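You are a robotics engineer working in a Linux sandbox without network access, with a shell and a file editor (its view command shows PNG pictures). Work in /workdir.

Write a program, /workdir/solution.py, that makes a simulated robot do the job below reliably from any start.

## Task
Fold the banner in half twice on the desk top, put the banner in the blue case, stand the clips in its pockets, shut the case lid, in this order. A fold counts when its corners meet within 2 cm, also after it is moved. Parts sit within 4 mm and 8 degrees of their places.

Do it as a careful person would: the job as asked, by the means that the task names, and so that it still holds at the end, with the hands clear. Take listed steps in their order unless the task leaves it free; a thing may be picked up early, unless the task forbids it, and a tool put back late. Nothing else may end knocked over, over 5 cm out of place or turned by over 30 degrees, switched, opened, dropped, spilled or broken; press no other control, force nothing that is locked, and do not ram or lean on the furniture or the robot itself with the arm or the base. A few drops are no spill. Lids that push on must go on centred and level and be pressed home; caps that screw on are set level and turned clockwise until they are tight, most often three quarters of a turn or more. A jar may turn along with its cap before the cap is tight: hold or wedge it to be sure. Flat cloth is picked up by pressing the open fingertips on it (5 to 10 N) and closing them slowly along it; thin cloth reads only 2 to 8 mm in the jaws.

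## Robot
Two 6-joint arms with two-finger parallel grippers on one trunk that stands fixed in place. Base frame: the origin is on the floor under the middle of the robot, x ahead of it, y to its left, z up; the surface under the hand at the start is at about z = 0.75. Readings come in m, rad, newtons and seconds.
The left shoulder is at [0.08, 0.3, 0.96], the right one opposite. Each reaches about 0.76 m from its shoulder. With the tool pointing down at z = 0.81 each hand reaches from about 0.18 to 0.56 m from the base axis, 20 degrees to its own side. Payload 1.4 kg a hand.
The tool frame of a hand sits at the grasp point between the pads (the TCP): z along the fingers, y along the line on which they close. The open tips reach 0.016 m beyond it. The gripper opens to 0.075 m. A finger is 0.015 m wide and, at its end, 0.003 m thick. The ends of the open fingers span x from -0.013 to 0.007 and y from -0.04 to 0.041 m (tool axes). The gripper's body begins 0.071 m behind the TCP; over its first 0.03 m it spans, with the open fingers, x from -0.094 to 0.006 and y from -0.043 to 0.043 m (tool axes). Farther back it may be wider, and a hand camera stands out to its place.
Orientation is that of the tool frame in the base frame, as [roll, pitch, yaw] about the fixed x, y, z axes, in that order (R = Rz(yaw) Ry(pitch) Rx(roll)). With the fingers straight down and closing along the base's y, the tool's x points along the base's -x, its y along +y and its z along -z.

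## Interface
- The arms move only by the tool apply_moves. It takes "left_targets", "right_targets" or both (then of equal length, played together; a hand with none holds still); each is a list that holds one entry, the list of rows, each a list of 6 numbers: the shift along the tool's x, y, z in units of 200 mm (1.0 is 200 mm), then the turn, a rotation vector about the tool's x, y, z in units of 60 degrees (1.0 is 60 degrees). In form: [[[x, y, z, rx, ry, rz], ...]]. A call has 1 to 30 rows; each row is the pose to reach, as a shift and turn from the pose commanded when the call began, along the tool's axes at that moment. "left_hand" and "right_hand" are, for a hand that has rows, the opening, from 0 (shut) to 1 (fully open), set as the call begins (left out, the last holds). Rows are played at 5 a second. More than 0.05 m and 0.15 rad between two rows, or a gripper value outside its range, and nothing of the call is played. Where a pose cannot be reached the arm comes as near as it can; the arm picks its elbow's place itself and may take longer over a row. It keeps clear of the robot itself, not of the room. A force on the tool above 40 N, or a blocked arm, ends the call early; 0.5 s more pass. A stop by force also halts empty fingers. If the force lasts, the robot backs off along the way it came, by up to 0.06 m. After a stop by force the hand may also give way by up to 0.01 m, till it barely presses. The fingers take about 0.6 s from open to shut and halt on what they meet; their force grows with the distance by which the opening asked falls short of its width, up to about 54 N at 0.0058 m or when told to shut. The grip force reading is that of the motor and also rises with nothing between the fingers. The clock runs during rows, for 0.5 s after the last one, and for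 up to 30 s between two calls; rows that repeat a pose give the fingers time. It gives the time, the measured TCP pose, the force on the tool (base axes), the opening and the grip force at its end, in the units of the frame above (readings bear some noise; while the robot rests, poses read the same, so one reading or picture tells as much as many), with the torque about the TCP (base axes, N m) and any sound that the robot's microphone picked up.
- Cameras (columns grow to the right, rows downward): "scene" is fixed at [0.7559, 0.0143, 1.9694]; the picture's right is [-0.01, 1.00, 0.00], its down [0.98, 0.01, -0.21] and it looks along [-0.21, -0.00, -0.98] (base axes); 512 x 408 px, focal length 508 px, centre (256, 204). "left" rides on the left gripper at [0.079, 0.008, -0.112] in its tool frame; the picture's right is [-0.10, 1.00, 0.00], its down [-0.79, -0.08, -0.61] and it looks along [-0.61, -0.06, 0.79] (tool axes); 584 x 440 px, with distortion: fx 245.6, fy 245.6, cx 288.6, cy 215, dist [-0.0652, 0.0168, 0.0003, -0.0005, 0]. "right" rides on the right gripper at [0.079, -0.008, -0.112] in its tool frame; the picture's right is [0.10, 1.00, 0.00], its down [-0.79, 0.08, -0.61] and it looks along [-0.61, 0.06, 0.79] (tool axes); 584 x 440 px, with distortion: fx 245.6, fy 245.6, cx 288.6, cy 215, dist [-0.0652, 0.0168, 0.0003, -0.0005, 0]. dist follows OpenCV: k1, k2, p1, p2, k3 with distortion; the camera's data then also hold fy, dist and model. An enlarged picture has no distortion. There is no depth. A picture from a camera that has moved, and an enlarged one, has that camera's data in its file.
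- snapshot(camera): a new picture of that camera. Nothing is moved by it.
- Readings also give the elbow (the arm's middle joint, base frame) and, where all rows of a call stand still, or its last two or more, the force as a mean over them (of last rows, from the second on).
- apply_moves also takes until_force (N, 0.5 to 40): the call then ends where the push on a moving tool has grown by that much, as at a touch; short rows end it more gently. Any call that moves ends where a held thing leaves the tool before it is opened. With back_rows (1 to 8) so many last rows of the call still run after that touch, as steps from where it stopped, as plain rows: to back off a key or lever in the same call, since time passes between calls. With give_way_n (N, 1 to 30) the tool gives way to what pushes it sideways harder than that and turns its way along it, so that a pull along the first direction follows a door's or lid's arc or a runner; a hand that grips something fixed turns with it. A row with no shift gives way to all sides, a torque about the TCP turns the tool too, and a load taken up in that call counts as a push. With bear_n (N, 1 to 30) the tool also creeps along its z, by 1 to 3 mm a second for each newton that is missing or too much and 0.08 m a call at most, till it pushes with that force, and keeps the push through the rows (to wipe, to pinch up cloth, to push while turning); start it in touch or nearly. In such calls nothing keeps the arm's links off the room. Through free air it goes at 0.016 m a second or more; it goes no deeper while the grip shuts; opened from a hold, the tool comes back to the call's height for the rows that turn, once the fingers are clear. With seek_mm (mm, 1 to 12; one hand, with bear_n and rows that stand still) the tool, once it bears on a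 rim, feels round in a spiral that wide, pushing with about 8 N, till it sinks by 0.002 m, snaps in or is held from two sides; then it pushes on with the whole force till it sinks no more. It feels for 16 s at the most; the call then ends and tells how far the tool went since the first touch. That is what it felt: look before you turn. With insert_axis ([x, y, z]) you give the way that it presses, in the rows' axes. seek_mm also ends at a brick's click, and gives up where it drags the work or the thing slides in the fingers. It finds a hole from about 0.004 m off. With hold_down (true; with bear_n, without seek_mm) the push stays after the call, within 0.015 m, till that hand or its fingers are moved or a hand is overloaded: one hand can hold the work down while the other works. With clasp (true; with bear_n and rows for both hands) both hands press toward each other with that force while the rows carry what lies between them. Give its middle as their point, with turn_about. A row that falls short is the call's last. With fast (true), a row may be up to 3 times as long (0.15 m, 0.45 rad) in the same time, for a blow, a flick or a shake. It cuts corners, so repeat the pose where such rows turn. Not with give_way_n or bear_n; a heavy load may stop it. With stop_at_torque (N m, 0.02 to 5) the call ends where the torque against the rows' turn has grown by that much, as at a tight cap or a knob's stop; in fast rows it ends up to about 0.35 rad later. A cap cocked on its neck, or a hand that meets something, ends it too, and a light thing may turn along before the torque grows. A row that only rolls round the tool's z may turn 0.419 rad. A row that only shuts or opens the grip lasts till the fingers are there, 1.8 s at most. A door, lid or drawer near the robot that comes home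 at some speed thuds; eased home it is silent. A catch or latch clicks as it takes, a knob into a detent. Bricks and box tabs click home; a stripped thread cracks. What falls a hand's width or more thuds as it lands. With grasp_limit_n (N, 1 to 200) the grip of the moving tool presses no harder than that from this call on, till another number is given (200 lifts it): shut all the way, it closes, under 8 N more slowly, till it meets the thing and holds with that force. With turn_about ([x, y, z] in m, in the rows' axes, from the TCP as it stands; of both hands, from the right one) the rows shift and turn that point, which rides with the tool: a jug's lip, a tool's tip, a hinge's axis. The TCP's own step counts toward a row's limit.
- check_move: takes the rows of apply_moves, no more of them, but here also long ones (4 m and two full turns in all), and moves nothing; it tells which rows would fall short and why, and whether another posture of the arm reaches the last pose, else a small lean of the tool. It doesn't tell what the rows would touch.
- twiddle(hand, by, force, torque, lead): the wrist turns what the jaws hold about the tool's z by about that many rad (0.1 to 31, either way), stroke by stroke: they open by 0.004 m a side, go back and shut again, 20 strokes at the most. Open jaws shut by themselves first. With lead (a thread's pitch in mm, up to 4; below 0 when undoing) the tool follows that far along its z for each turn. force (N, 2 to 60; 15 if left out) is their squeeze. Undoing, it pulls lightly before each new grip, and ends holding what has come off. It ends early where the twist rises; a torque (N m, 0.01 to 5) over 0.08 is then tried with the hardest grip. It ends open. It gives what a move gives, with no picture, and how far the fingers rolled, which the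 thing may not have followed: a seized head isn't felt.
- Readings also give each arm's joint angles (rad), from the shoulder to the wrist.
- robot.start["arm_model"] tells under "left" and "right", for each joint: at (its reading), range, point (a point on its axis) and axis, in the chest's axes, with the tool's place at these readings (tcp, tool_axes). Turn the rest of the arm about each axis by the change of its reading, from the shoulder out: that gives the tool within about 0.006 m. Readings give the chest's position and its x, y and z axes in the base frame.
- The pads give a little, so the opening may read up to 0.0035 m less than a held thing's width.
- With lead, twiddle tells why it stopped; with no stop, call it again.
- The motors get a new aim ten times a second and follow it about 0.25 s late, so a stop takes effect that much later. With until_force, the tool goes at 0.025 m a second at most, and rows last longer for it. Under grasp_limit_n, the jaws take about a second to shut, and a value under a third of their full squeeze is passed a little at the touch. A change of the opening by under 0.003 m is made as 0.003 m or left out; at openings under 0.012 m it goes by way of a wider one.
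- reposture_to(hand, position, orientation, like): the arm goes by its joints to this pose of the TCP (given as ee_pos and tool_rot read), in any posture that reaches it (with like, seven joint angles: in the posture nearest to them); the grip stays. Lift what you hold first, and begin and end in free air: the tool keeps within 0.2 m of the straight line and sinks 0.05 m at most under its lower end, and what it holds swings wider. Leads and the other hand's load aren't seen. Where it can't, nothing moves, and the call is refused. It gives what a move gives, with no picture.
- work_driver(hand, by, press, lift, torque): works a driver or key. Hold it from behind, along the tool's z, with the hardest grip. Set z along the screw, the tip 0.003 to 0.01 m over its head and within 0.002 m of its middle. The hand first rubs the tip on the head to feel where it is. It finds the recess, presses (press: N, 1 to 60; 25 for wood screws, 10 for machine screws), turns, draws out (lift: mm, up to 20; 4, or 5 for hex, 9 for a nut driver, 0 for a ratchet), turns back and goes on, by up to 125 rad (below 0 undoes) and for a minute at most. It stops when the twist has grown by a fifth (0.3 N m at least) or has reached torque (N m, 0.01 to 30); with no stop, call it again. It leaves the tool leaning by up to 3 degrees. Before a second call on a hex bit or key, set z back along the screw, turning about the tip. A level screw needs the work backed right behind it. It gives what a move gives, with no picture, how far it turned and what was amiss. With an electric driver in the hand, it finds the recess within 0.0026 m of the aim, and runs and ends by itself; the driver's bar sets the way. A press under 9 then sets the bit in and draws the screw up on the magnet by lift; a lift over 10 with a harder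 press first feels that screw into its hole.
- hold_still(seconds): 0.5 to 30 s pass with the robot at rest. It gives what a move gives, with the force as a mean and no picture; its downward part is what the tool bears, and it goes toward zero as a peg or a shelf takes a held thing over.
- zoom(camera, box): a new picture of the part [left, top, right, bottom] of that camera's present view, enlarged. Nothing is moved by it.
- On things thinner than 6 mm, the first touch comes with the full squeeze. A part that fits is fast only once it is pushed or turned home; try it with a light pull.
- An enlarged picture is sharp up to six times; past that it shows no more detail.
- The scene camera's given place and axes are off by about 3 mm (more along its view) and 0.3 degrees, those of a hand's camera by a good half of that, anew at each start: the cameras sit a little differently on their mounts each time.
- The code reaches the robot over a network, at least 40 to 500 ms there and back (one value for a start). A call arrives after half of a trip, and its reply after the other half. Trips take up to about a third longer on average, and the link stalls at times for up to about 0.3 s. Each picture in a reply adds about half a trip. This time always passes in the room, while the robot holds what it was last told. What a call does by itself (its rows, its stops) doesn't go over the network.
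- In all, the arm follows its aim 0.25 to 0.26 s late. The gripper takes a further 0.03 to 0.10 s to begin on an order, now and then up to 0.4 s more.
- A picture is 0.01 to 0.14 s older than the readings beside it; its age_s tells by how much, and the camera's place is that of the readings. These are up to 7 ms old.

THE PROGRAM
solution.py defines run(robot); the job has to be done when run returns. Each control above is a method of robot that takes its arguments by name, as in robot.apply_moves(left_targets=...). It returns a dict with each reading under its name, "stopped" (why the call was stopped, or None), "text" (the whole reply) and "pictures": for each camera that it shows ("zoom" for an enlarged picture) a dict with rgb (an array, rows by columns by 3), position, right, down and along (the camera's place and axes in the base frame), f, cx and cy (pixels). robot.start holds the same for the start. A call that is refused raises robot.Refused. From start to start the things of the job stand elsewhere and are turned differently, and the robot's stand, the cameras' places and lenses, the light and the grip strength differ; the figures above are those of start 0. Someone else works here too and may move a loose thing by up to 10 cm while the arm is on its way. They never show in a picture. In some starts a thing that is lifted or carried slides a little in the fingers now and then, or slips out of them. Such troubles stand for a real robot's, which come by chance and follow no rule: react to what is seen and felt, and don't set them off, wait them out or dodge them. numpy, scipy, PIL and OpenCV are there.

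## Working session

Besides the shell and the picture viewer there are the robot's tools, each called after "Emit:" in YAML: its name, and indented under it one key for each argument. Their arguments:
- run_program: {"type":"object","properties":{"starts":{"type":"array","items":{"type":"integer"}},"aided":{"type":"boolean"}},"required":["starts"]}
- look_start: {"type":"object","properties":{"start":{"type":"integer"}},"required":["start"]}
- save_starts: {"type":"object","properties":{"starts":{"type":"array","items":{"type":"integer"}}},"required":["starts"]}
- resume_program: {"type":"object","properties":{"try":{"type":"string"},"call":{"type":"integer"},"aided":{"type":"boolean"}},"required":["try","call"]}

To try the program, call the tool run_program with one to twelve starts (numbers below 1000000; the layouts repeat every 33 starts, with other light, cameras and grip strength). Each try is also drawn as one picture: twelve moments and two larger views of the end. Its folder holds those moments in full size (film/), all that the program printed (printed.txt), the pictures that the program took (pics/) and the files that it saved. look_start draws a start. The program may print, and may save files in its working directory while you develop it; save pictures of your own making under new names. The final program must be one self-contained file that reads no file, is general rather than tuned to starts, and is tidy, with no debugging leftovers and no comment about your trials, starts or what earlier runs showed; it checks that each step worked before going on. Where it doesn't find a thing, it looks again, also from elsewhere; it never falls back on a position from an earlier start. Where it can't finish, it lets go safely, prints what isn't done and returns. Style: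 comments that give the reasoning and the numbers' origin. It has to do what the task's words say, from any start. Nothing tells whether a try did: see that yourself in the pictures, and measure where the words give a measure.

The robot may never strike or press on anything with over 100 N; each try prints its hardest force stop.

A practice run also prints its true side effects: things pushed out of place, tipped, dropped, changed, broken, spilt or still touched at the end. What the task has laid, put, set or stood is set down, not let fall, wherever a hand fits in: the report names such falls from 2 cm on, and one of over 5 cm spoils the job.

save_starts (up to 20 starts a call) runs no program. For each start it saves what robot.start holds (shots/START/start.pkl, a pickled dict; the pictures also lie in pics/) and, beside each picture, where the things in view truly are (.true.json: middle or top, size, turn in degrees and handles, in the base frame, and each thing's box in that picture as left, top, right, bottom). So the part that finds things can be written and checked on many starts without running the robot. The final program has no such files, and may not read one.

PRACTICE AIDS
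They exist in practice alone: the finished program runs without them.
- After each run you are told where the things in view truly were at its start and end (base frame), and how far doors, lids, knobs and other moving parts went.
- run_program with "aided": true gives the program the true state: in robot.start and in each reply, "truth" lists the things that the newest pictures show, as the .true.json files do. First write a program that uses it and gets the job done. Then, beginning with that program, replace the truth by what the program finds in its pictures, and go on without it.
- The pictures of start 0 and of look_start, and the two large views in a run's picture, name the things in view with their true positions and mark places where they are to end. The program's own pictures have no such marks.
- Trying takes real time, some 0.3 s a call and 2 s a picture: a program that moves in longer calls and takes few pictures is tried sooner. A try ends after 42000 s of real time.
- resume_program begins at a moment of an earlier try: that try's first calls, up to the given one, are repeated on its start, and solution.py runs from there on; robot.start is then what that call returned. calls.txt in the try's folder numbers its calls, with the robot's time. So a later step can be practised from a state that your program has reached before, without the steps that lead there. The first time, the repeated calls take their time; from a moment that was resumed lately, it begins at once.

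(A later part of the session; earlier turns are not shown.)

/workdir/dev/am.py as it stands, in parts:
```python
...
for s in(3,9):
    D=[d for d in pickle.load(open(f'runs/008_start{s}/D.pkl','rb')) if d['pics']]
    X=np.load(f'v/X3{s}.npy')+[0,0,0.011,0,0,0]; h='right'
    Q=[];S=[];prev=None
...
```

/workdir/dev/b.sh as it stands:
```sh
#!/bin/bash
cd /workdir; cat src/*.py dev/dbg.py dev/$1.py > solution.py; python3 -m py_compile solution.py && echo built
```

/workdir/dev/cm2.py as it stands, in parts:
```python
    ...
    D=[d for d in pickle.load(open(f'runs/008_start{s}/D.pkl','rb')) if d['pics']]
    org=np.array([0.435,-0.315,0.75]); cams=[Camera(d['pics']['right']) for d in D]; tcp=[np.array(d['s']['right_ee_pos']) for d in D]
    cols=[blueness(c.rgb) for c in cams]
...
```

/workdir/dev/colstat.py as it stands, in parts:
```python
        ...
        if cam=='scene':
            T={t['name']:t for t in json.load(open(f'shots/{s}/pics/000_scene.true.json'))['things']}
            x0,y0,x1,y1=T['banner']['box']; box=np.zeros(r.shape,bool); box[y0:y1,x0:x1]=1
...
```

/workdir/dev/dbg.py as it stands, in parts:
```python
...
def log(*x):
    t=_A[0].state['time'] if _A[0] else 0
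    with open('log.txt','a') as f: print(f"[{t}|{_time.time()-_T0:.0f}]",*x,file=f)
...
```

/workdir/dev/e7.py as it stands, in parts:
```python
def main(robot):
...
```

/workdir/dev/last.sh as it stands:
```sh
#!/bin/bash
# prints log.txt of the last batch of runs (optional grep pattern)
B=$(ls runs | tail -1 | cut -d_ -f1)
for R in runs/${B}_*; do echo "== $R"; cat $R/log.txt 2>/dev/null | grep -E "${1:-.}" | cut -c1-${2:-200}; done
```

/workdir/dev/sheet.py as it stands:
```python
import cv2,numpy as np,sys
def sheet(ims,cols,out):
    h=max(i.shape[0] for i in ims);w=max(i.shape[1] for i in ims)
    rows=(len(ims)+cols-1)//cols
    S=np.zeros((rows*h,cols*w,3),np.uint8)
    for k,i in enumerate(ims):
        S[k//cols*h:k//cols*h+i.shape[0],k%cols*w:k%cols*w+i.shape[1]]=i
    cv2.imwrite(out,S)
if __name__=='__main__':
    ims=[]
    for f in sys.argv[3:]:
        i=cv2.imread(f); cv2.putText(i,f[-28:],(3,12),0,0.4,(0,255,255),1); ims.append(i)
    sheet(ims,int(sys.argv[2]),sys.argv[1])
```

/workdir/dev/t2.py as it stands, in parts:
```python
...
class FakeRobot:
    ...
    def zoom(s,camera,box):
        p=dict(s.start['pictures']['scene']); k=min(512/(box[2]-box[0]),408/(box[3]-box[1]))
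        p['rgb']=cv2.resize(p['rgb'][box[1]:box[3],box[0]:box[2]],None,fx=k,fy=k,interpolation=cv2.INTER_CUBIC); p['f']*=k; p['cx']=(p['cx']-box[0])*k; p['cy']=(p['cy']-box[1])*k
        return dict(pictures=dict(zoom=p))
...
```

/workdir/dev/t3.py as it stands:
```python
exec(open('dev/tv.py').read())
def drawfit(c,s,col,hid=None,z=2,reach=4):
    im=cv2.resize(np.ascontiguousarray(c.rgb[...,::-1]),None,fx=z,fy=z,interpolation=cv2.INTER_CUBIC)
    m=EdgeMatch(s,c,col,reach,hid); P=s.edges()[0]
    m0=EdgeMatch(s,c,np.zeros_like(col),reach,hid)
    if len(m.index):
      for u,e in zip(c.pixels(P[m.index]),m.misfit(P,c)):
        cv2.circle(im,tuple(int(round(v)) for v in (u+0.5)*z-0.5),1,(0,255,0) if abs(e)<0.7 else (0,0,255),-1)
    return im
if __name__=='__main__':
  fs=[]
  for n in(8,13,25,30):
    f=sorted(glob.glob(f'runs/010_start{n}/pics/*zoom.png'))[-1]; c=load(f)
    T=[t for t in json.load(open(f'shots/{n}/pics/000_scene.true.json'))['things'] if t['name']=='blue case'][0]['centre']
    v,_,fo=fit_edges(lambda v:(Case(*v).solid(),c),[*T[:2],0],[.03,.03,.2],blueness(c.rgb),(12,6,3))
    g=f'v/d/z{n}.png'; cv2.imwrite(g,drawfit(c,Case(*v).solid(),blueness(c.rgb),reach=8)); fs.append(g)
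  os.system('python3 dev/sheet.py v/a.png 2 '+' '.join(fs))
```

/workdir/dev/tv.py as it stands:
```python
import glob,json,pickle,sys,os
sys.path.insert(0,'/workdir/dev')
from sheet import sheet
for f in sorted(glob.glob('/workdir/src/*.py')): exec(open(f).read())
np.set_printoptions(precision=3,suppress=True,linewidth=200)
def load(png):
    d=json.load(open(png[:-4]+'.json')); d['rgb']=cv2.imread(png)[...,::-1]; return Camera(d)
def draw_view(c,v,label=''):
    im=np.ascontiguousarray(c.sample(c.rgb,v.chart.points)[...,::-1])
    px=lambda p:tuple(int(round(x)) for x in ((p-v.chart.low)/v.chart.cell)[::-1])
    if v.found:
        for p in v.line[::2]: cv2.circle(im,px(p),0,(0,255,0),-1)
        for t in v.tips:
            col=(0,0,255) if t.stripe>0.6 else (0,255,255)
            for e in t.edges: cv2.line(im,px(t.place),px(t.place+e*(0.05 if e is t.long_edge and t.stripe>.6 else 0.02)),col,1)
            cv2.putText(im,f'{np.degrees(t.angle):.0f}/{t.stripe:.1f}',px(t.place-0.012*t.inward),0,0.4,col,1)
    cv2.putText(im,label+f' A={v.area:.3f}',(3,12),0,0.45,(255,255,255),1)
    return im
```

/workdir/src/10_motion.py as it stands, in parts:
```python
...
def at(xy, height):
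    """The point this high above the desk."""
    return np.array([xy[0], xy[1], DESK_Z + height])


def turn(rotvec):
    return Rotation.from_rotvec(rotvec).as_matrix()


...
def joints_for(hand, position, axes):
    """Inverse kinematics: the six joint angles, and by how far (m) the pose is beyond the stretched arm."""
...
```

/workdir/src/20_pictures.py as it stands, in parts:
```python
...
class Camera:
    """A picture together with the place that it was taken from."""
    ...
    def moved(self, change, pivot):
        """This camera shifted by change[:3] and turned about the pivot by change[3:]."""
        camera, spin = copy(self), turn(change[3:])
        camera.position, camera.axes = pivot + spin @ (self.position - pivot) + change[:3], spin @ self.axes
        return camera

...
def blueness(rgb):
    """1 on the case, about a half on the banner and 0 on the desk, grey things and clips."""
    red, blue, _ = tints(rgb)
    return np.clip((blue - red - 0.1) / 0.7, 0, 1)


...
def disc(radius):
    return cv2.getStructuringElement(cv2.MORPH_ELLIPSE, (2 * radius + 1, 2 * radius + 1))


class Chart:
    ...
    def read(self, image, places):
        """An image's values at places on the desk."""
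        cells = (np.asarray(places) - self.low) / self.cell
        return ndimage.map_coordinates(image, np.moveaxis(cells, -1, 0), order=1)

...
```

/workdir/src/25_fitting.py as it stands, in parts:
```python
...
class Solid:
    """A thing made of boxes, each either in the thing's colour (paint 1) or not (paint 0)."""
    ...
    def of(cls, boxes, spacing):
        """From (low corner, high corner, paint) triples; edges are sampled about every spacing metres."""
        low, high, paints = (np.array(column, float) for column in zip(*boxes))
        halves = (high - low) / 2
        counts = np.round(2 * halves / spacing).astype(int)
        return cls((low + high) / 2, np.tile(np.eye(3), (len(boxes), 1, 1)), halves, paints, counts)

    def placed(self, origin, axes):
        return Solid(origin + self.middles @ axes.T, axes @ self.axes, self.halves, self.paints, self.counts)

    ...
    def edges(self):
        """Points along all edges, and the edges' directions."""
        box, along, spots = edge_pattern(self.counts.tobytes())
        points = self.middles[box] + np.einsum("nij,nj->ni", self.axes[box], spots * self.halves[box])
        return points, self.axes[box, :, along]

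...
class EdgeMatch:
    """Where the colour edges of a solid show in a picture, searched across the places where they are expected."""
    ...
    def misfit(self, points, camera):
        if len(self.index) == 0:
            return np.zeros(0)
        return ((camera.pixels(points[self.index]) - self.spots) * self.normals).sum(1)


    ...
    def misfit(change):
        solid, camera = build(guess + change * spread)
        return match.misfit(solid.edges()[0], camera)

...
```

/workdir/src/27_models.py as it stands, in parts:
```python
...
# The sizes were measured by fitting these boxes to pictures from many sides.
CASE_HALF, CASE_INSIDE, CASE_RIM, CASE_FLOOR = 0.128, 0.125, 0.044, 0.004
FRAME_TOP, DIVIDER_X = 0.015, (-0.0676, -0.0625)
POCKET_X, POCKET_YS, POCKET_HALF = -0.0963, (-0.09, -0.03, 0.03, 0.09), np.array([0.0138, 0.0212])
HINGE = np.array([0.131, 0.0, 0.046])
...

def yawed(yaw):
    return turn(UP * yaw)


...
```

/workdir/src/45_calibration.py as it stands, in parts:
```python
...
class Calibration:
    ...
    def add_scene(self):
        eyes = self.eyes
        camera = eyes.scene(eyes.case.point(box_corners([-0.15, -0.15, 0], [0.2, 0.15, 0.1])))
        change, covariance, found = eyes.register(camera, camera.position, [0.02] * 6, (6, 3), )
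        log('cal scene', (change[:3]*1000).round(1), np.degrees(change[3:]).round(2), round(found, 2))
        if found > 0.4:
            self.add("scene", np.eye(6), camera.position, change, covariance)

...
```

View /workdir/v/a.png

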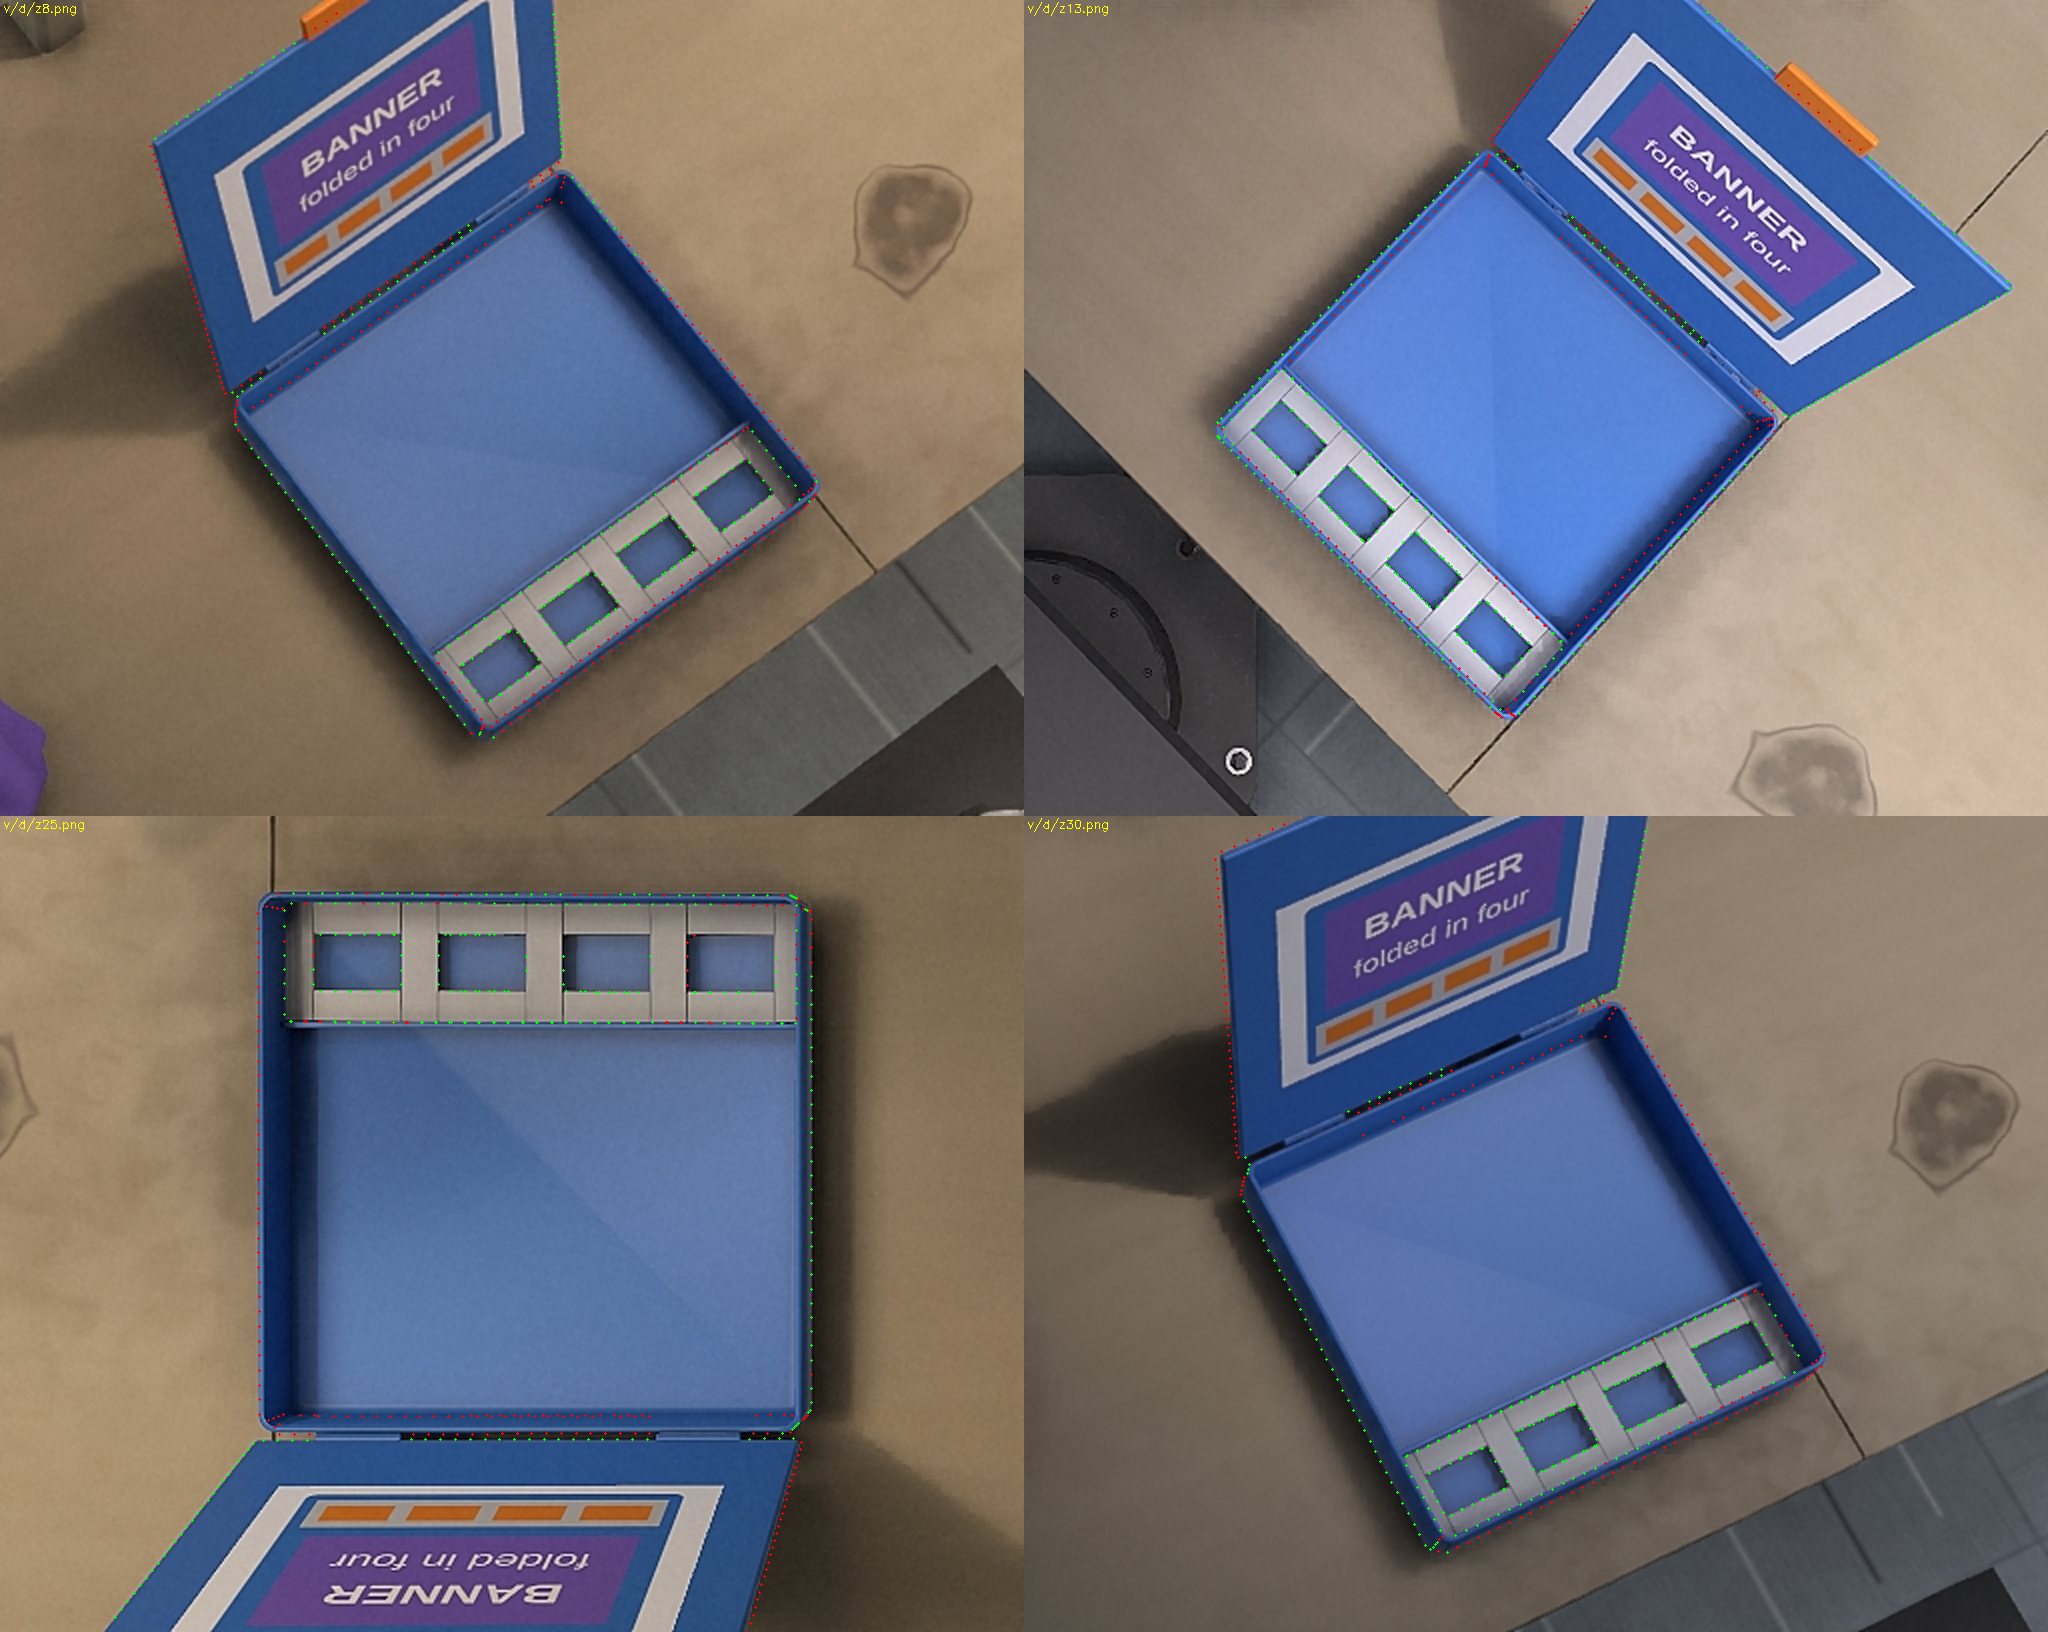

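```bash
cd /workdir && cat > dev/cm3.py <<'E'
exec(open('dev/t3.py').read().split("if __name__")[0])
names='outer inner rim fz px pw pl dv lidlo lidhi lidy0 lidy1 foot lidang'.split()
D0=np.array([0.128,0.125,0.044,0.015,-0.0963,0.0138,0.0212,-0.0676,-0.259,-0.003,-0.128,0.128,0.007,np.radians(105)])
def model(d):
    outer,inner,rim,fz,px,pw,pl,dv,l0,l1,y0,y1,foot,ang=d; end=0.122
    B=[([-inner,-inner,foot],[inner,inner,0.012],1),([dv,-inner,0.01],[-0.0625,inner,fz+0.002],1)]
    for near, far in ((-outer, -inner), (inner, outer)):
        B += [([near, -end, foot], [far, end, rim], 1), ([-end, near, foot], [end, far, rim], 1)]
    for sx in(-1,1):
        for sy in(-1,1):
            c=np.array([sx,sy])*0.124; B.append(([*(c-0.0022),foot],[*(c+0.0022),rim],1))
    front,back=px-pw,px+pw
    B += [([-inner, -inner, 0.01], [front, inner, fz], 0), ([back, -inner, 0.01], [dv, inner, fz], 0)]
    cuts = [-inner] + [y + side * pl for y in POCKET_YS for side in (-1, 1)] + [inner]
    B += [([front, cuts[k], 0.01], [back, cuts[k + 1], fz], k % 2) for k in range(len(cuts) - 1)]
    return Solid.of(B,0.007)+Solid.of([([l0,y0,-0.002],[l1,y1,0.002],1)],0.007).placed(HINGE,turn([0,ang,0]))
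base=model(D0); n=len(D0)
views=[]
for s in(8,13,17,25,30):
    T=[t for t in json.load(open(f'shots/{s}/pics/000_scene.true.json'))['things'] if t['name']=='blue case'][0]['centre']
    c=load(sorted(glob.glob(f'runs/010_start{s}/pics/*zoom.png'))[-1]); views.append((c,at(T,0),c.position,np.array([.003]*3+[.005]*3),None,np.zeros(6)))
for s in(3,9):
    D=[d for d in pickle.load(open(f'runs/008_start{s}/D.pkl','rb')) if d['pics']]; cams=[Camera(d['pics']['right']) for d in D]
    dark=np.max([c.rgb.max(-1) for c in cams],0)<105; hid=cv2.dilate(cv2.morphologyEx(dark.astype(np.uint8),cv2.MORPH_OPEN,disc(1)),disc(4))>0
    X=np.load(f'v/X3{s}.npy')+[0,0,0.011,0,0,0]
    for i in(0,2,4,5): views.append((cams[i],np.array([0.435,-0.315,0.75]),np.array(D[i]['s']['right_ee_pos']),np.array([.008]*3+[.06]*3),hid,X[i]))
sp=np.concatenate([[.003]*(n-1),[.01]]+[v[3] for v in views]); g=np.concatenate([D0]+[v[5] for v in views]); ch=np.zeros(len(g))
def build(ch):
    v=g+ch*sp; m=model(v[:n]); m.counts=base.counts; P=m.edges()[0]
    return m,P,[w[0].moved(v[n+6*i:n+6*i+6],w[2]) for i,w in enumerate(views)]
for reach in(12,6,4,3,3):
    m,P,cs=build(ch); M=[EdgeMatch(m.placed(w[1],np.eye(3)),c,blueness(c.rgb),reach,w[4]) for w,c in zip(views,cs)]
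    def res(ch):
        m,P,cs=build(ch); return np.concatenate([k.misfit(P+w[1],c) for k,w,c in zip(M,views,cs)]+[ch*1.0])
    ch=least_squares(res,ch,loss='cauchy',f_scale=max(.5,reach/5),max_nfev=10).x
v=g+ch*sp; print(dict(zip(names,(v[:n]*1000).round(1).tolist())),np.degrees(v[n-1])); print((v[n:].reshape(-1,6)*([1000]*3+[57.3]*3)).round(2))
m,P,cs=build(ch); print([round((abs(k.misfit(P+w[1],c))<1.5).sum()/k.expected,2) for k,w,c in zip(M,views,cs)])
E
python3 dev/cm3.py | sed 's/np.float64//g'
```

```text
{'outer': 127.7, 'inner': 125.0, 'rim': 46.0, 'fz': 16.9, 'px': -96.2, 'pw': 13.7, 'pl': 21.2, 'dv': -67.5, 'lidlo': -262.8, 'lidhi': -6.1, 'lidy0': -127.6, 'lidy1': 126.7, 'foot': 7.9, 'lidang': 1831.1} 104.91457842409227
[[ 7.48  0.96  5.48  0.14  0.29 -0.11]
 [12.41  3.54  3.29 -0.13  0.2  -0.06]
 [-2.34 -0.37  8.33 -0.03  0.12 -0.06]
 [-4.23  1.35  5.2  -0.21 -0.16  0.22]
 [ 0.81  1.13  9.33 -0.    0.14 -0.02]
 [-1.08  3.3   5.6   0.32  2.49  0.12]
 [-0.2  -0.02  3.33  0.32  2.38  0.23]
 [ 0.55  4.34  3.84  0.56  2.26  0.2 ]
 [-0.88 -1.83  4.86 -0.05  2.4  -0.17]
 [-1.85  0.99  7.85  0.68 -1.82 -0.22]
 [ 0.75 -1.22  7.05  1.26 -1.68 -0.16]
 [-0.3   2.59  9.15  0.57 -1.82 -0.16]
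 [-1.14 -2.18  6.37  1.29 -1.77 -0.54]]
[(0.92), (0.94), (0.9), (0.84), (0.9), (0.89), (0.89), (0.89), (0.91), (0.87), (0.87), (0.94), (0.9)]
```

```bash
cd /workdir && python3 - <<'E'
s=open('src/27_models.py').read()
a=s.index('CASE_HALF, CASE_INSIDE'); b=s.index('def yawed')
s=s[:a]+'''CASE_HALF, CASE_INSIDE, CASE_RIM, CASE_FLOOR = 0.1277, 0.125, 0.041, 0.004
FRAME_TOP, DIVIDER_X = 0.012, (-0.0675, -0.0625)
POCKET_X, POCKET_YS, POCKET_HALF = -0.0962, (-0.09, -0.03, 0.03, 0.09), (0.0137, 0.0212)
HINGE = np.array([0.131, 0.0, 0.046])
LID_OPEN, LID_LENGTH = np.radians(105), 0.258


def case_body():
    """Floor, divider, walls, rounded corners and the grey frame. The pockets' edges show at the frame's top."""
    outer, inner, end, foot = CASE_HALF, CASE_INSIDE, 0.122, 0.003
    boxes = [([-inner, -inner, foot], [inner, inner, CASE_FLOOR], 1),
             ([DIVIDER_X[0], -inner, foot], [DIVIDER_X[1], inner, FRAME_TOP + 0.002], 1)]
    for near, far in ((-outer, -inner), (inner, outer)):
        boxes += [([near, -end, foot], [far, end, CASE_RIM], 1), ([-end, near, foot], [end, far, CASE_RIM], 1)]
    for x, y in product((-0.124, 0.124), repeat=2):
        boxes.append(([x - 0.0022, y - 0.0022, foot], [x + 0.0022, y + 0.0022, CASE_RIM], 1))
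    front, back = POCKET_X - POCKET_HALF[0], POCKET_X + POCKET_HALF[0]
    for near, far in ((-inner, front), (back, DIVIDER_X[0])):
        boxes.append(([near, -inner, CASE_FLOOR], [far, inner, FRAME_TOP], 0))
    cuts = [-inner] + [y + side * POCKET_HALF[1] for y in POCKET_YS for side in (-1, 1)] + [inner]
    boxes += [([front, cuts[k], CASE_FLOOR], [back, cuts[k + 1], FRAME_TOP], k % 2) for k in range(len(cuts) - 1)]
    return Solid.of(boxes, 0.007)


CASE_BODY = case_body()
# The lid as it lies when shut, seen from the hinge.
CASE_LID = Solid.of([([-LID_LENGTH, -0.1272, -0.002], [-0.001, 0.1272, 0.002], 1)], 0.007)


'''+s[b:]
open('src/27_models.py','w').write(s)
s=open('src/45_calibration.py').read()
s=s.replace("(6, 3), )","(6, 3))")
open('src/45_calibration.py','w').write(s)
E
dev/b.sh e7
```

```text
built
```

Emit:
run_program:
  starts: [8,13,17]
  aided: true

```text
start 8: the program ran to its end; ended at 34 s after 37 calls; force stops 0; side effects: none; picture: runs/011_start8/film.png
truly, at the start (base frame, m): banner middle [0.443, 0.125, 0.774], its own corners [[0.339, 0.218, 0.768], [0.391, 0.145, 0.75], [0.534, 0.04, 0.751], [0.414, 0.158, 0.793]], 21% lying open; desk top top [0.535, 0.01, 0.75], turned -90.0 degrees; banner case top [0.466, -0.315, 0.754], turned -90.0 degrees; orange banner clip middle [0.317, 0.184, 0.765], turned 7.0 degrees; orange banner clip middle [0.586, 0.309, 0.765], turned -144.0 degrees; orange banner clip middle [0.576, 0.23, 0.765], turned 54.0 degrees; orange banner clip middle [0.39, 0.281, 0.765], turned -67.0 degrees; case lid middle [0.601, -0.315, 0.924], turned to 105.0 degrees (shut 0.0, open 105.0); blue case middle [0.435, -0.315, 0.772], turned -90.0 degrees
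truly, at the end (base frame, m): banner middle [0.443, 0.125, 0.774], its own corners [[0.339, 0.218, 0.768], [0.391, 0.145, 0.75], [0.534, 0.04, 0.751], [0.414, 0.158, 0.793]], 21% lying open; desk top top [0.535, 0.01, 0.75], turned -90.0 degrees; banner case top [0.466, -0.315, 0.754], turned -90.0 degrees; orange banner clip middle [0.317, 0.184, 0.765], turned 7.0 degrees; orange banner clip middle [0.586, 0.309, 0.765], turned -144.0 degrees; orange banner clip middle [0.576, 0.23, 0.765], turned 54.0 degrees; orange banner clip middle [0.39, 0.281, 0.765], turned -67.0 degrees; case lid middle [0.601, -0.315, 0.924], turned to 105.0 degrees (shut 0.0, open 105.0); right cable flap middle [0.842, 0.251, 0.752], turned to -0.0 degrees (shut 0.0, open 100.0); blue case middle [0.435, -0.315, 0.772], turned -90.0 degrees
truly, parts that move: case lid turns from 0 (shut) to 105 (open) degrees: 105 at the start, 105 to 105 on the way, 105 at the end; right cable flap turns from 0 (shut) to 100 (open) degrees: -0 at the start, -0 to -0 on the way, -0 at the end

start 13: the program ran to its end; ended at 44 s after 37 calls; force stops 0; side effects: none; picture: runs/011_start13/film.png
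truly, at the start (base frame, m): banner middle [0.577, 0.269, 0.772], its own corners [[0.463, 0.358, 0.768], [0.511, 0.295, 0.751], [0.641, 0.271, 0.751], [0.55, 0.27, 0.801]], 23% lying open; desk top top [0.535, 0.21, 0.75], turned -90.0 degrees; banner case top [0.466, -0.115, 0.754], turned -90.0 degrees; orange banner clip middle [0.415, 0.672, 0.765], turned 101.0 degrees; orange banner clip middle [0.465, 0.528, 0.765], turned 62.0 degrees; orange banner clip middle [0.305, 0.642, 0.765], turned 136.0 degrees; orange banner clip middle [0.424, 0.595, 0.765], turned -1.0 degrees; case lid middle [0.601, -0.115, 0.924], turned to 105.0 degrees (shut 0.0, open 105.0); blue case middle [0.435, -0.115, 0.772], turned -90.0 degrees; place card middle [0.35, -0.64, 0.751], turned -85.0 degrees
truly, at the end (base frame, m): banner middle [0.577, 0.269, 0.772], its own corners [[0.463, 0.358, 0.768], [0.511, 0.295, 0.751], [0.641, 0.271, 0.751], [0.55, 0.27, 0.801]], 23% lying open; desk top top [0.535, 0.21, 0.75], turned -90.0 degrees; banner case top [0.466, -0.115, 0.754], turned -90.0 degrees; orange banner clip middle [0.415, 0.672, 0.765], turned 101.0 degrees; orange banner clip middle [0.465, 0.528, 0.765], turned 62.0 degrees; orange banner clip middle [0.305, 0.642, 0.765], turned 136.0 degrees; orange banner clip middle [0.424, 0.595, 0.765], turned -1.0 degrees; case lid middle [0.601, -0.115, 0.924], turned to 105.0 degrees (shut 0.0, open 105.0); place card middle [0.35, -0.64, 0.751], turned -85.0 degrees; sheet of paper middle [0.42, 1.022, 0.75], its own corners [[0.533, 1.165, 0.75], [0.323, 1.176, 0.75], [0.307, 0.879, 0.75], [0.517, 0.868, 0.75]], 100% lying open
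truly, parts that move: case lid turns from 0 (shut) to 105 (open) degrees: 105 at the start, 105 to 105 on the way, 105 at the end; right cable flap turns from 0 (shut) to 100 (open) degrees: -0 at the start, -0 to -0 on the way, -0 at the end

start 17: the program ran to its end; ended at 40 s after 37 calls; force stops 0; side effects: none; picture: runs/011_start17/film.png
truly, at the start (base frame, m): banner middle [0.473, -0.062, 0.767], its own corners [[0.359, 0.042, 0.765], [0.396, -0.042, 0.752], [0.55, -0.094, 0.751], [0.605, 0.002, 0.751]], 32% lying open; desk top top [0.535, -0.19, 0.75], turned -90.0 degrees; banner case top [0.466, -0.515, 0.754], turned -90.0 degrees; orange banner clip middle [0.312, 0.105, 0.765], turned 25.0 degrees; orange banner clip middle [0.349, 0.289, 0.765], turned 149.0 degrees; orange banner clip middle [0.544, 0.289, 0.765], turned 135.0 degrees; orange banner clip middle [0.513, 0.181, 0.765], turned 71.0 degrees; case lid middle [0.601, -0.515, 0.924], turned to 105.0 degrees (shut 0.0, open 105.0); blue case middle [0.435, -0.515, 0.772], turned -90.0 degrees; sheet of paper middle [0.42, 0.622, 0.75], its own corners [[0.533, 0.765, 0.75], [0.323, 0.776, 0.75], [0.307, 0.479, 0.75], [0.517, 0.468, 0.75]], 100% lying open; sheet of paper middle [0.505, 0.653, 0.751], its own corners [[0.66, 0.559, 0.75], [0.646, 0.768, 0.75], [0.35, 0.747, 0.751], [0.364, 0.538, 0.751]], 100% lying open; wipes canister middle [0.795, 0.492, 0.963], turned 57.0 degrees
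truly, at the end (base frame, m): banner middle [0.473, -0.062, 0.767], its own corners [[0.359, 0.042, 0.765], [0.396, -0.042, 0.752], [0.55, -0.094, 0.751], [0.605, 0.002, 0.751]], 32% lying open; desk top top [0.535, -0.19, 0.75], turned -90.0 degrees; banner case top [0.466, -0.515, 0.754], turned -90.0 degrees; orange banner clip middle [0.312, 0.105, 0.765], turned 25.0 degrees; orange banner clip middle [0.349, 0.289, 0.765], turned 149.0 degrees; orange banner clip middle [0.544, 0.289, 0.765], turned 135.0 degrees; orange banner clip middle [0.513, 0.181, 0.765], turned 71.0 degrees; case lid middle [0.601, -0.515, 0.924], turned to 105.0 degrees (shut 0.0, open 105.0); wipes canister middle [0.795, 0.492, 0.963], turned 57.0 degrees; blue case middle [0.435, -0.515, 0.772], turned -90.0 degrees; power bank middle [0.854, 0.441, 0.917], turned 47.0 degrees; yellow canister lid middle [0.795, 0.492, 1.02], turned 57.0 degrees; canister flap middle [0.794, 0.491, 1.032], turned to -0.0 degrees (shut 0.0, open 130.0); sheet of paper middle [0.42, 0.622, 0.75], its own corners [[0.533, 0.765, 0.75], [0.323, 0.776, 0.75], [0.307, 0.479, 0.75], [0.517, 0.468, 0.75]], 100% lying open; sheet of paper middle [0.505, 0.653, 0.751], its own corners [[0.66, 0.559, 0.75], [0.646, 0.768, 0.75], [0.35, 0.747, 0.751], [0.364, 0.538, 0.751]], 100% lying open; bead charm middle [0.857, 0.509, 0.913], turned 82.0 degrees
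truly, parts that move: case lid turns from 0 (shut) to 105 (open) degrees: 105 at the start, 105 to 105 on the way, 105 at the end; canister flap turns from 0 (shut) to 130 (open) degrees: -0 at the start, -0 to -0 on the way, -0 at the end
```

```bash
cd /workdir && dev/last.sh . 130 | sed 's/np.float64//g' | grep -v parked
```

```text
== runs/011_start13
[1.7|8] case [ 0.427  -0.1159 -0.001 ] 0.92 [(0.71), (0.31), (0.22), (0.16), (0.
[1.7|8] case err [-8.  -0.9] -0.06
[1.7|9] cal scene [-0.4  5.4 -2.5] [-0.26 -0.03 -0.11] 0.94
[5.7|15] cal right [-8.  -2.1  0.8] [-0.46  0.22 -0.07] 0.93
[8.6|22] cal right [-0.6 -3.4 -1.2] [ 0.3  -0.93  0.17] 0.78
[11.9|29] cal right [-4.  -4.1 -6.3] [ 0.05 -0.03  0.11] 0.77
[18.0|43] cal left [-3.3 -2.3  2.7] [-1.06 -0.92  3.07] 0.91
[20.3|49] cal left [ 3.1 -1.2 -2.4] [-0.15 -0.54  0.09] 0.8
[22.4|54] cal left [ 2.9  5.3 13. ] [ 0.33 -0.73  0.08] 0.75
[25.7|60] case err [ 2.3 -1.6] -0.29 scene [ 4.9  1.5 -1.4 -1.4 -4.9 -3.8]
[25.7|60] left [-0.03 -0.4   0.13 -1.82  0.18 -2.56] [-0.  -0.3 -0.  -3.7  0.8 -0.3]
[25.7|60] right [-0.17  0.19 -0.2  -0.02 -0.05  0.  ] [-0.2  0.   0.  -0.1  1.1 -0. ]
[27.9|65] moved l [0.398 0.676 0.863] err [ 3  4 -2] [ 1 -1  0] F [-4.4, -4.2, -1.6] gap 0.0748 
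[31.9|73] settled l [0.394 0.67  0.857] err [-1 -2 -8] [-1  1  0] F [0.0, -0.9, -2.4] gap 0.0748 
[33.5|77] moved l [0.452 0.516 0.86 ] err [  7 -12  -5] [ 0  0 -2] F [8.2, 0.7, 1.5] gap 0.0748 
[37.5|85] settled l [0.445 0.529 0.865] err [0 1 0] [0 0 0] F [7.4, 4.6, 0.2] gap 0.0748 
[39.3|90] moved l [0.278 0.645 0.865] err [-7  3  0] [0 0 1] F [2.4, 6.2, 0.2] gap 0.0748 
[43.3|98] settled l [0.285 0.64  0.863] err [ 0 -2 -2] [0 0 0] F [0.7, -0.7, 1.8] gap 0.0748 
== runs/011_start17
[1.8|7] case [ 0.4402 -0.5134  0.0006] 0.9 [(0.72), (0.26), (0.03), (0.0), (0.0)
[1.8|7] case err [5.2 1.6] 0.03
[1.8|8] cal scene [-3.7  5.2  2.5] [-0.21 -0.17 -0.03] 0.87
[5.0|14] cal right [ 2.7 -7.4 -0.4] [-2.07 -2.42 -2.14] 0.92
[7.2|19] cal right [ 3.9  2.1 -2.8] [-0.03  0.45  0.48] 0.82
[10.5|27] cal right [-0.6 -3.3  1.6] [ 0.69 -0.17 -0.07] 0.92
[15.8|39] cal left [13.8 -5.1 15.6] [3.3  9.88 3.8 ] 0.45
[15.8|39] cal left [ 14.7   8.2 -16.7] [1.72 4.08 1.76] 0.89
[17.9|44] cal left [ 5.4 -2.7  3.9] [ 0.93  0.24 -0.46] 0.85
[19.9|49] cal left [ 4.7  0.7 10.2] [ 0.83  0.33 -0.36] 0.74
[23.0|55] case err [10.   0.2] 0.47 scene [ 0.8  1.4  2.3 -2.3 -1.7  7. ]
[23.0|55] left [ 1.78  1.7  -1.19  2.5  -1.55 -2.35] [-1.1  1.7  0.5  2.   2.2 -0.5]
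[23.0|55] right [ 0.05 -0.84  1.36 -3.72 -0.36  1.53] [ 1.2  0.5  0.2 -0.   1.7  0.1]
[25.4|60] moved l [0.292 0.102 0.863] err [ 0 -3 -2] [0 0 1] F [-2.6, 1.9, -0.3] gap 0.0746 
[29.0|67] settled l [0.294 0.103 0.865] err [ 2 -2  0] [0 0 0] F [-3.0, 2.7, -0.2] gap 0.0746 
[30.8|72] moved l [0.331 0.292 0.866] err [2 3 1] [ 0 -1  0] F [-2.9, 1.0, -0.1] gap 0.0746 
[34.5|79] settled l [0.329 0.289 0.866] err [0 0 1] [0 0 0] F [-0.3, 0.4, -2.7] gap 0.0746 
[36.1|84] moved l [0.541 0.29  0.863] err [17  1 -2] [ 0 -4  0] F [-4.9, 0.3, -0.8] gap 0.0746 
[39.8|92] settled l [0.526 0.29  0.866] err [2 1 1] [ 0 -1  0] F [-1.3, -0.2, -2.1] gap 0.0746 
== runs/011_start8
[1.6|6] case [ 0.4365 -0.3197  0.0022] 0.88 [(0.69), (0.29), (0.01), (0.04), (0.
[1.6|6] case err [ 1.5 -4.7] 0.12
[1.6|7] cal scene [ 5.8 -0.2 -2.8] [-0.02  0.18 -0.05] 0.91
[3.9|12] cal right [-1.6 -1.  -1.1] [0.24 0.03 1.52] 0.83
[6.1|17] cal right [ 0.3 -0.6 -3. ] [ 0.26 -0.56  0.24] 0.8
[8.8|24] cal right [ 1.2 -4.8  3.9] [ 0.91 -0.43  0.51] 0.81
[13.6|34] cal left [-0.4  3.3 -4.8] [ 1.9  -1.04 -0.25] 0.86
[15.2|39] cal left [ 5.1 -1.4  5.4] [-0.16 -0.48  0.42] 0.82
[16.7|43] cal left [-1.2 -0.8 11.4] [ 0.22 -0.12 -0.62] 0.74
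[19.5|48] case err [-1.8 -0.6] 0.02 scene [ 0.2  1.  -0.8  1.8  1.7 -1.3]
[19.5|48] left [-0.45  0.54 -0.45  0.48  1.44  0.72] [-0.2  0.7 -0.6 -1.9  0.7 -0. ]
[19.5|48] right [ 0.11 -0.55  1.   -0.88  0.62 -1.41] [ 0.5  0.1  0.5 -1.9  2.1 -0.2]
[21.4|52] moved l [0.294 0.183 0.86 ] err [-3 -1 -5] [0 0 0] F [-2.4, 1.4, 0.8] gap 0.0748 
[24.5|59] settled l [0.299 0.184 0.866] err [2 0 1] [0 0 0] F [-0.9, 0.1, -1.5] gap 0.0748 
[26.0|63] moved l [0.581 0.317 0.87 ] err [15  8  5] [ 1 -4  0] F [-4.7, 0.7, -0.8] gap 0.0748 
[29.1|69] settled l [0.562 0.309 0.86 ] err [-4  0 -5] [0 1 0] F [-4.3, -0.7, -1.6] gap 0.0748 
[30.2|73] moved l [0.551 0.219 0.855] err [ -5 -11 -10] [ 0  2 -1] F [10.3, -2.4, 0.4] gap 0.0748 
[33.4|79] settled l [0.555 0.23  0.861] err [-1  0 -4] [0 0 0] F [4.0, -0.1, -0.9] gap 0.0748 
```

```bash
cd /workdir && python3 - <<'E'
exec(open('/workdir/dev/tv.py').read())
np.set_printoptions(precision=2,suppress=True,linewidth=200)
D=pickle.load(open(f'runs/008_start9/D.pkl','rb')); h='left'
Q=lambda S:joints_for(h,np.array(S[h+'_ee_pos']),Rotation.from_euler('xyz',S[h+'_tool_rot']).as_matrix())[0]
pq=None;n=0
for d in D:
    if d['tag'] in('big','bigh','small'):
        q=Q(d['s']); qc=joints_for(h,*d['aim'][h])[0]
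        if pq is not None and (n<13 or d['tag']=='small'): print(d['tag'].ljust(5),'dcmd',np.degrees(qc-pc),'dq',np.degrees(q-pq),'lag',np.degrees(qc-q))
        pq,pc=q,qc;n+=1
E
```

```text
bigh  dcmd [0. 0. 0. 0. 0. 0.] dq [-0.02  0.07 -0.13  0.07 -0.01 -0.48] lag [ 0.46 -0.76  0.27 -0.35 -0.76 -0.36]
bigh  dcmd [0. 0. 0. 0. 0. 0.] dq [0. 0. 0. 0. 0. 0.] lag [ 0.46 -0.76  0.27 -0.35 -0.76 -0.36]
big   dcmd [-38.15  -5.75   2.13   3.62  -0.    69.18] dq [-37.59  -5.64   2.5    2.99  -0.76  67.22] lag [-0.1  -0.87 -0.1   0.28  0.    1.61]
bigh  dcmd [0. 0. 0. 0. 0. 0.] dq [-0.07 -0.1   0.01 -0.03  0.02  0.9 ] lag [-0.03 -0.77 -0.12  0.31 -0.02  0.7 ]
bigh  dcmd [0. 0. 0. 0. 0. 0.] dq [-0.    0.02 -0.03  0.01 -0.   -0.  ] lag [-0.03 -0.79 -0.09  0.3  -0.02  0.7 ]
big   dcmd [ 9.9  -5.56 12.99 -7.43  0.   43.89] dq [ 9.41 -5.15 12.59 -6.6   0.27 42.98] lag [ 0.46 -1.2   0.31 -0.53 -0.29  1.61]
bigh  dcmd [0. 0. 0. 0. 0. 0.] dq [-0.03 -0.14  0.1  -0.25  0.02  0.94] lag [ 0.49 -1.06  0.21 -0.28 -0.31  0.67]
bigh  dcmd [0. 0. 0. 0. 0. 0.] dq [ 0.02 -0.02  0.02 -0.    0.    0.02] lag [ 0.47 -1.05  0.19 -0.27 -0.31  0.65]
big   dcmd [  7.36  18.81 -30.6   11.79  -0.    -0.99] dq [  7.64  16.64 -29.39  10.63   0.05   0.31] lag [ 0.19  1.12 -1.02  0.9  -0.36 -0.66]
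bigh  dcmd [0. 0. 0. 0. 0. 0.] dq [ 0.04  0.01 -0.11  0.43  0.04 -0.07] lag [ 0.15  1.11 -0.9   0.46 -0.4  -0.58]
bigh  dcmd [0. 0. 0. 0. 0. 0.] dq [ 0.01  0.03 -0.04  0.02 -0.    0.01] lag [ 0.14  1.08 -0.86  0.45 -0.4  -0.59]
big   dcmd [  14.89   -9.92   14.32   -4.41   -0.   -106.39] dq [  14.82   -7.31   12.79   -3.35    0.21 -104.89] lag [ 0.21 -1.53  0.67 -0.61 -0.61 -2.1 ]
small dcmd [-0.04  0.39 -0.56  0.16 -0.   -0.04] dq [-0.01 -0.02  0.03 -0.01 -0.   -0.01] lag [-0.3  -1.06  0.24 -0.08 -0.    0.49]
small dcmd [-0.04  0.39 -0.56  0.17 -0.   -0.04] dq [ 0.03  0.09 -0.1   0.12 -0.02  0.03] lag [-0.37 -0.75 -0.23 -0.04  0.02  0.42]
small dcmd [-0.04  0.4  -0.56  0.17 -0.   -0.04] dq [-0.02 -0.03 -0.   -0.08  0.02 -0.02] lag [-0.39 -0.32 -0.79  0.2  -0.    0.4 ]
small dcmd [-0.04  0.4  -0.57  0.17 -0.   -0.04] dq [-0.06  0.14 -0.72  0.12  0.03 -0.06] lag [-0.38 -0.07 -0.63  0.26 -0.03  0.42]
small dcmd [ 0.04 -0.4   0.57 -0.17  0.    0.04] dq [ 0.01  0.01 -0.04  0.03  0.    0.01] lag [-0.35 -0.48 -0.02  0.05 -0.03  0.44]
small dcmd [ 0.04 -0.4   0.56 -0.17  0.    0.04] dq [ 0.02 -0.04  0.03 -0.1   0.02  0.02] lag [-0.33 -0.84  0.51 -0.01 -0.05  0.47]
small dcmd [ 0.04 -0.39  0.56 -0.17  0.    0.04] dq [-0.03 -0.08  0.19 -0.05 -0.01  0.03] lag [-0.26 -1.15  0.88 -0.12 -0.04  0.48]
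small dcmd [ 0.04 -0.39  0.56 -0.16  0.    0.04] dq [ 0.16 -0.02  0.6   0.05 -0.06  0.21] lag [-0.37 -1.53  0.84 -0.34  0.01  0.31]
small dcmd [ 0.04 -0.39  0.55 -0.16  0.    0.04] dq [-0.02 -0.37  0.71 -0.15  0.08 -0.03] lag [-0.31 -1.55  0.69 -0.35 -0.07  0.38]
small dcmd [ 0.33  0.05 -0.07  0.02  0.    0.33] dq [ 0.12  0.1  -0.09  0.1  -0.02  0.18] lag [-0.1  -1.6   0.71 -0.43 -0.05  0.53]
small dcmd [ 0.33  0.05 -0.07  0.02  0.    0.33] dq [ 0.22 -0.04 -0.01  0.06  0.01  0.45] lag [ 0.01 -1.5   0.65 -0.47 -0.06  0.4 ]
small dcmd [ 0.33  0.06 -0.08  0.02  0.    0.33] dq [ 0.3   0.01 -0.01  0.    0.01  0.3 ] lag [ 0.04 -1.46  0.58 -0.45 -0.07  0.43]
small dcmd [-0.33 -0.06  0.08 -0.02 -0.   -0.33] dq [-0.05 -0.01  0.01 -0.   -0.   -0.05] lag [-0.24 -1.51  0.65 -0.47 -0.07  0.15]
small dcmd [-0.33 -0.05  0.07 -0.02 -0.   -0.33] dq [-0.17 -0.01  0.06 -0.05 -0.   -0.06] lag [-0.4  -1.55  0.66 -0.44 -0.07 -0.12]
small dcmd [-0.33 -0.05  0.07 -0.02 -0.   -0.33] dq [-0.15 -0.05  0.03 -0.05 -0.05 -0.09] lag [-0.59 -1.56  0.71 -0.41 -0.02 -0.36]
small dcmd [-0.33 -0.05  0.07 -0.02 -0.   -0.33] dq [-0.22 -0.04  0.08  0.01 -0.01 -0.11] lag [-0.69 -1.57  0.7  -0.44 -0.01 -0.58]
small dcmd [ 0.   -0.26 -0.38  0.64  0.    0.  ] dq [-0.1  -0.31  0.09 -0.    0.04 -0.1 ] lag [-0.59 -1.52  0.23  0.2  -0.04 -0.48]
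small dcmd [ 0.   -0.26 -0.38  0.64  0.    0.  ] dq [-0.01 -0.22 -0.13  0.28 -0.05 -0.01] lag [-0.58 -1.56 -0.02  0.56  0.   -0.47]
small dcmd [ 0.   -0.25 -0.39  0.64  0.    0.  ] dq [-0.   -0.37 -0.01  0.5   0.04 -0.01] lag [-0.58 -1.44 -0.4   0.7  -0.03 -0.47]
small dcmd [ 0.   -0.24 -0.4   0.64  0.    0.  ] dq [-0.03 -0.35 -0.04  0.68  0.01 -0.03] lag [-0.55 -1.34 -0.76  0.67 -0.04 -0.44]
small dcmd [ 0.    0.24  0.4  -0.64  0.    0.  ] dq [ 0.03 -0.24  0.06 -0.23 -0.04  0.04] lag [-0.58 -0.85 -0.43  0.26  0.   -0.47]
small dcmd [ 0.    0.25  0.39 -0.64  0.    0.  ] dq [-0.1  -0.06  0.09 -0.25  0.1   0.02] lag [-0.48 -0.54 -0.13 -0.14 -0.09 -0.49]
small dcmd [ 0.    0.26  0.38 -0.64  0.    0.  ] dq [-0.05  0.11  0.05 -0.62 -0.03 -0.05] lag [-0.44 -0.39  0.21 -0.15 -0.06 -0.44]
small dcmd [ 0.    0.26  0.38 -0.64  0.    0.  ] dq [ 0.02  0.06  0.17 -0.34  0.02  0.02] lag [-0.45 -0.19  0.42 -0.45 -0.08 -0.46]
small dcmd [ 0.    0.27  0.37 -0.64  0.    0.  ] dq [-0.01 -0.09  0.63 -0.91 -0.05 -0.01] lag [-0.44  0.18  0.16 -0.19 -0.03 -0.45]
small dcmd [ 0.    0.28  0.36 -0.64  0.    0.  ] dq [-0.08  0.03  0.16 -0.47  0.05 -0.08] lag [-0.36  0.42  0.36 -0.35 -0.08 -0.37]
```

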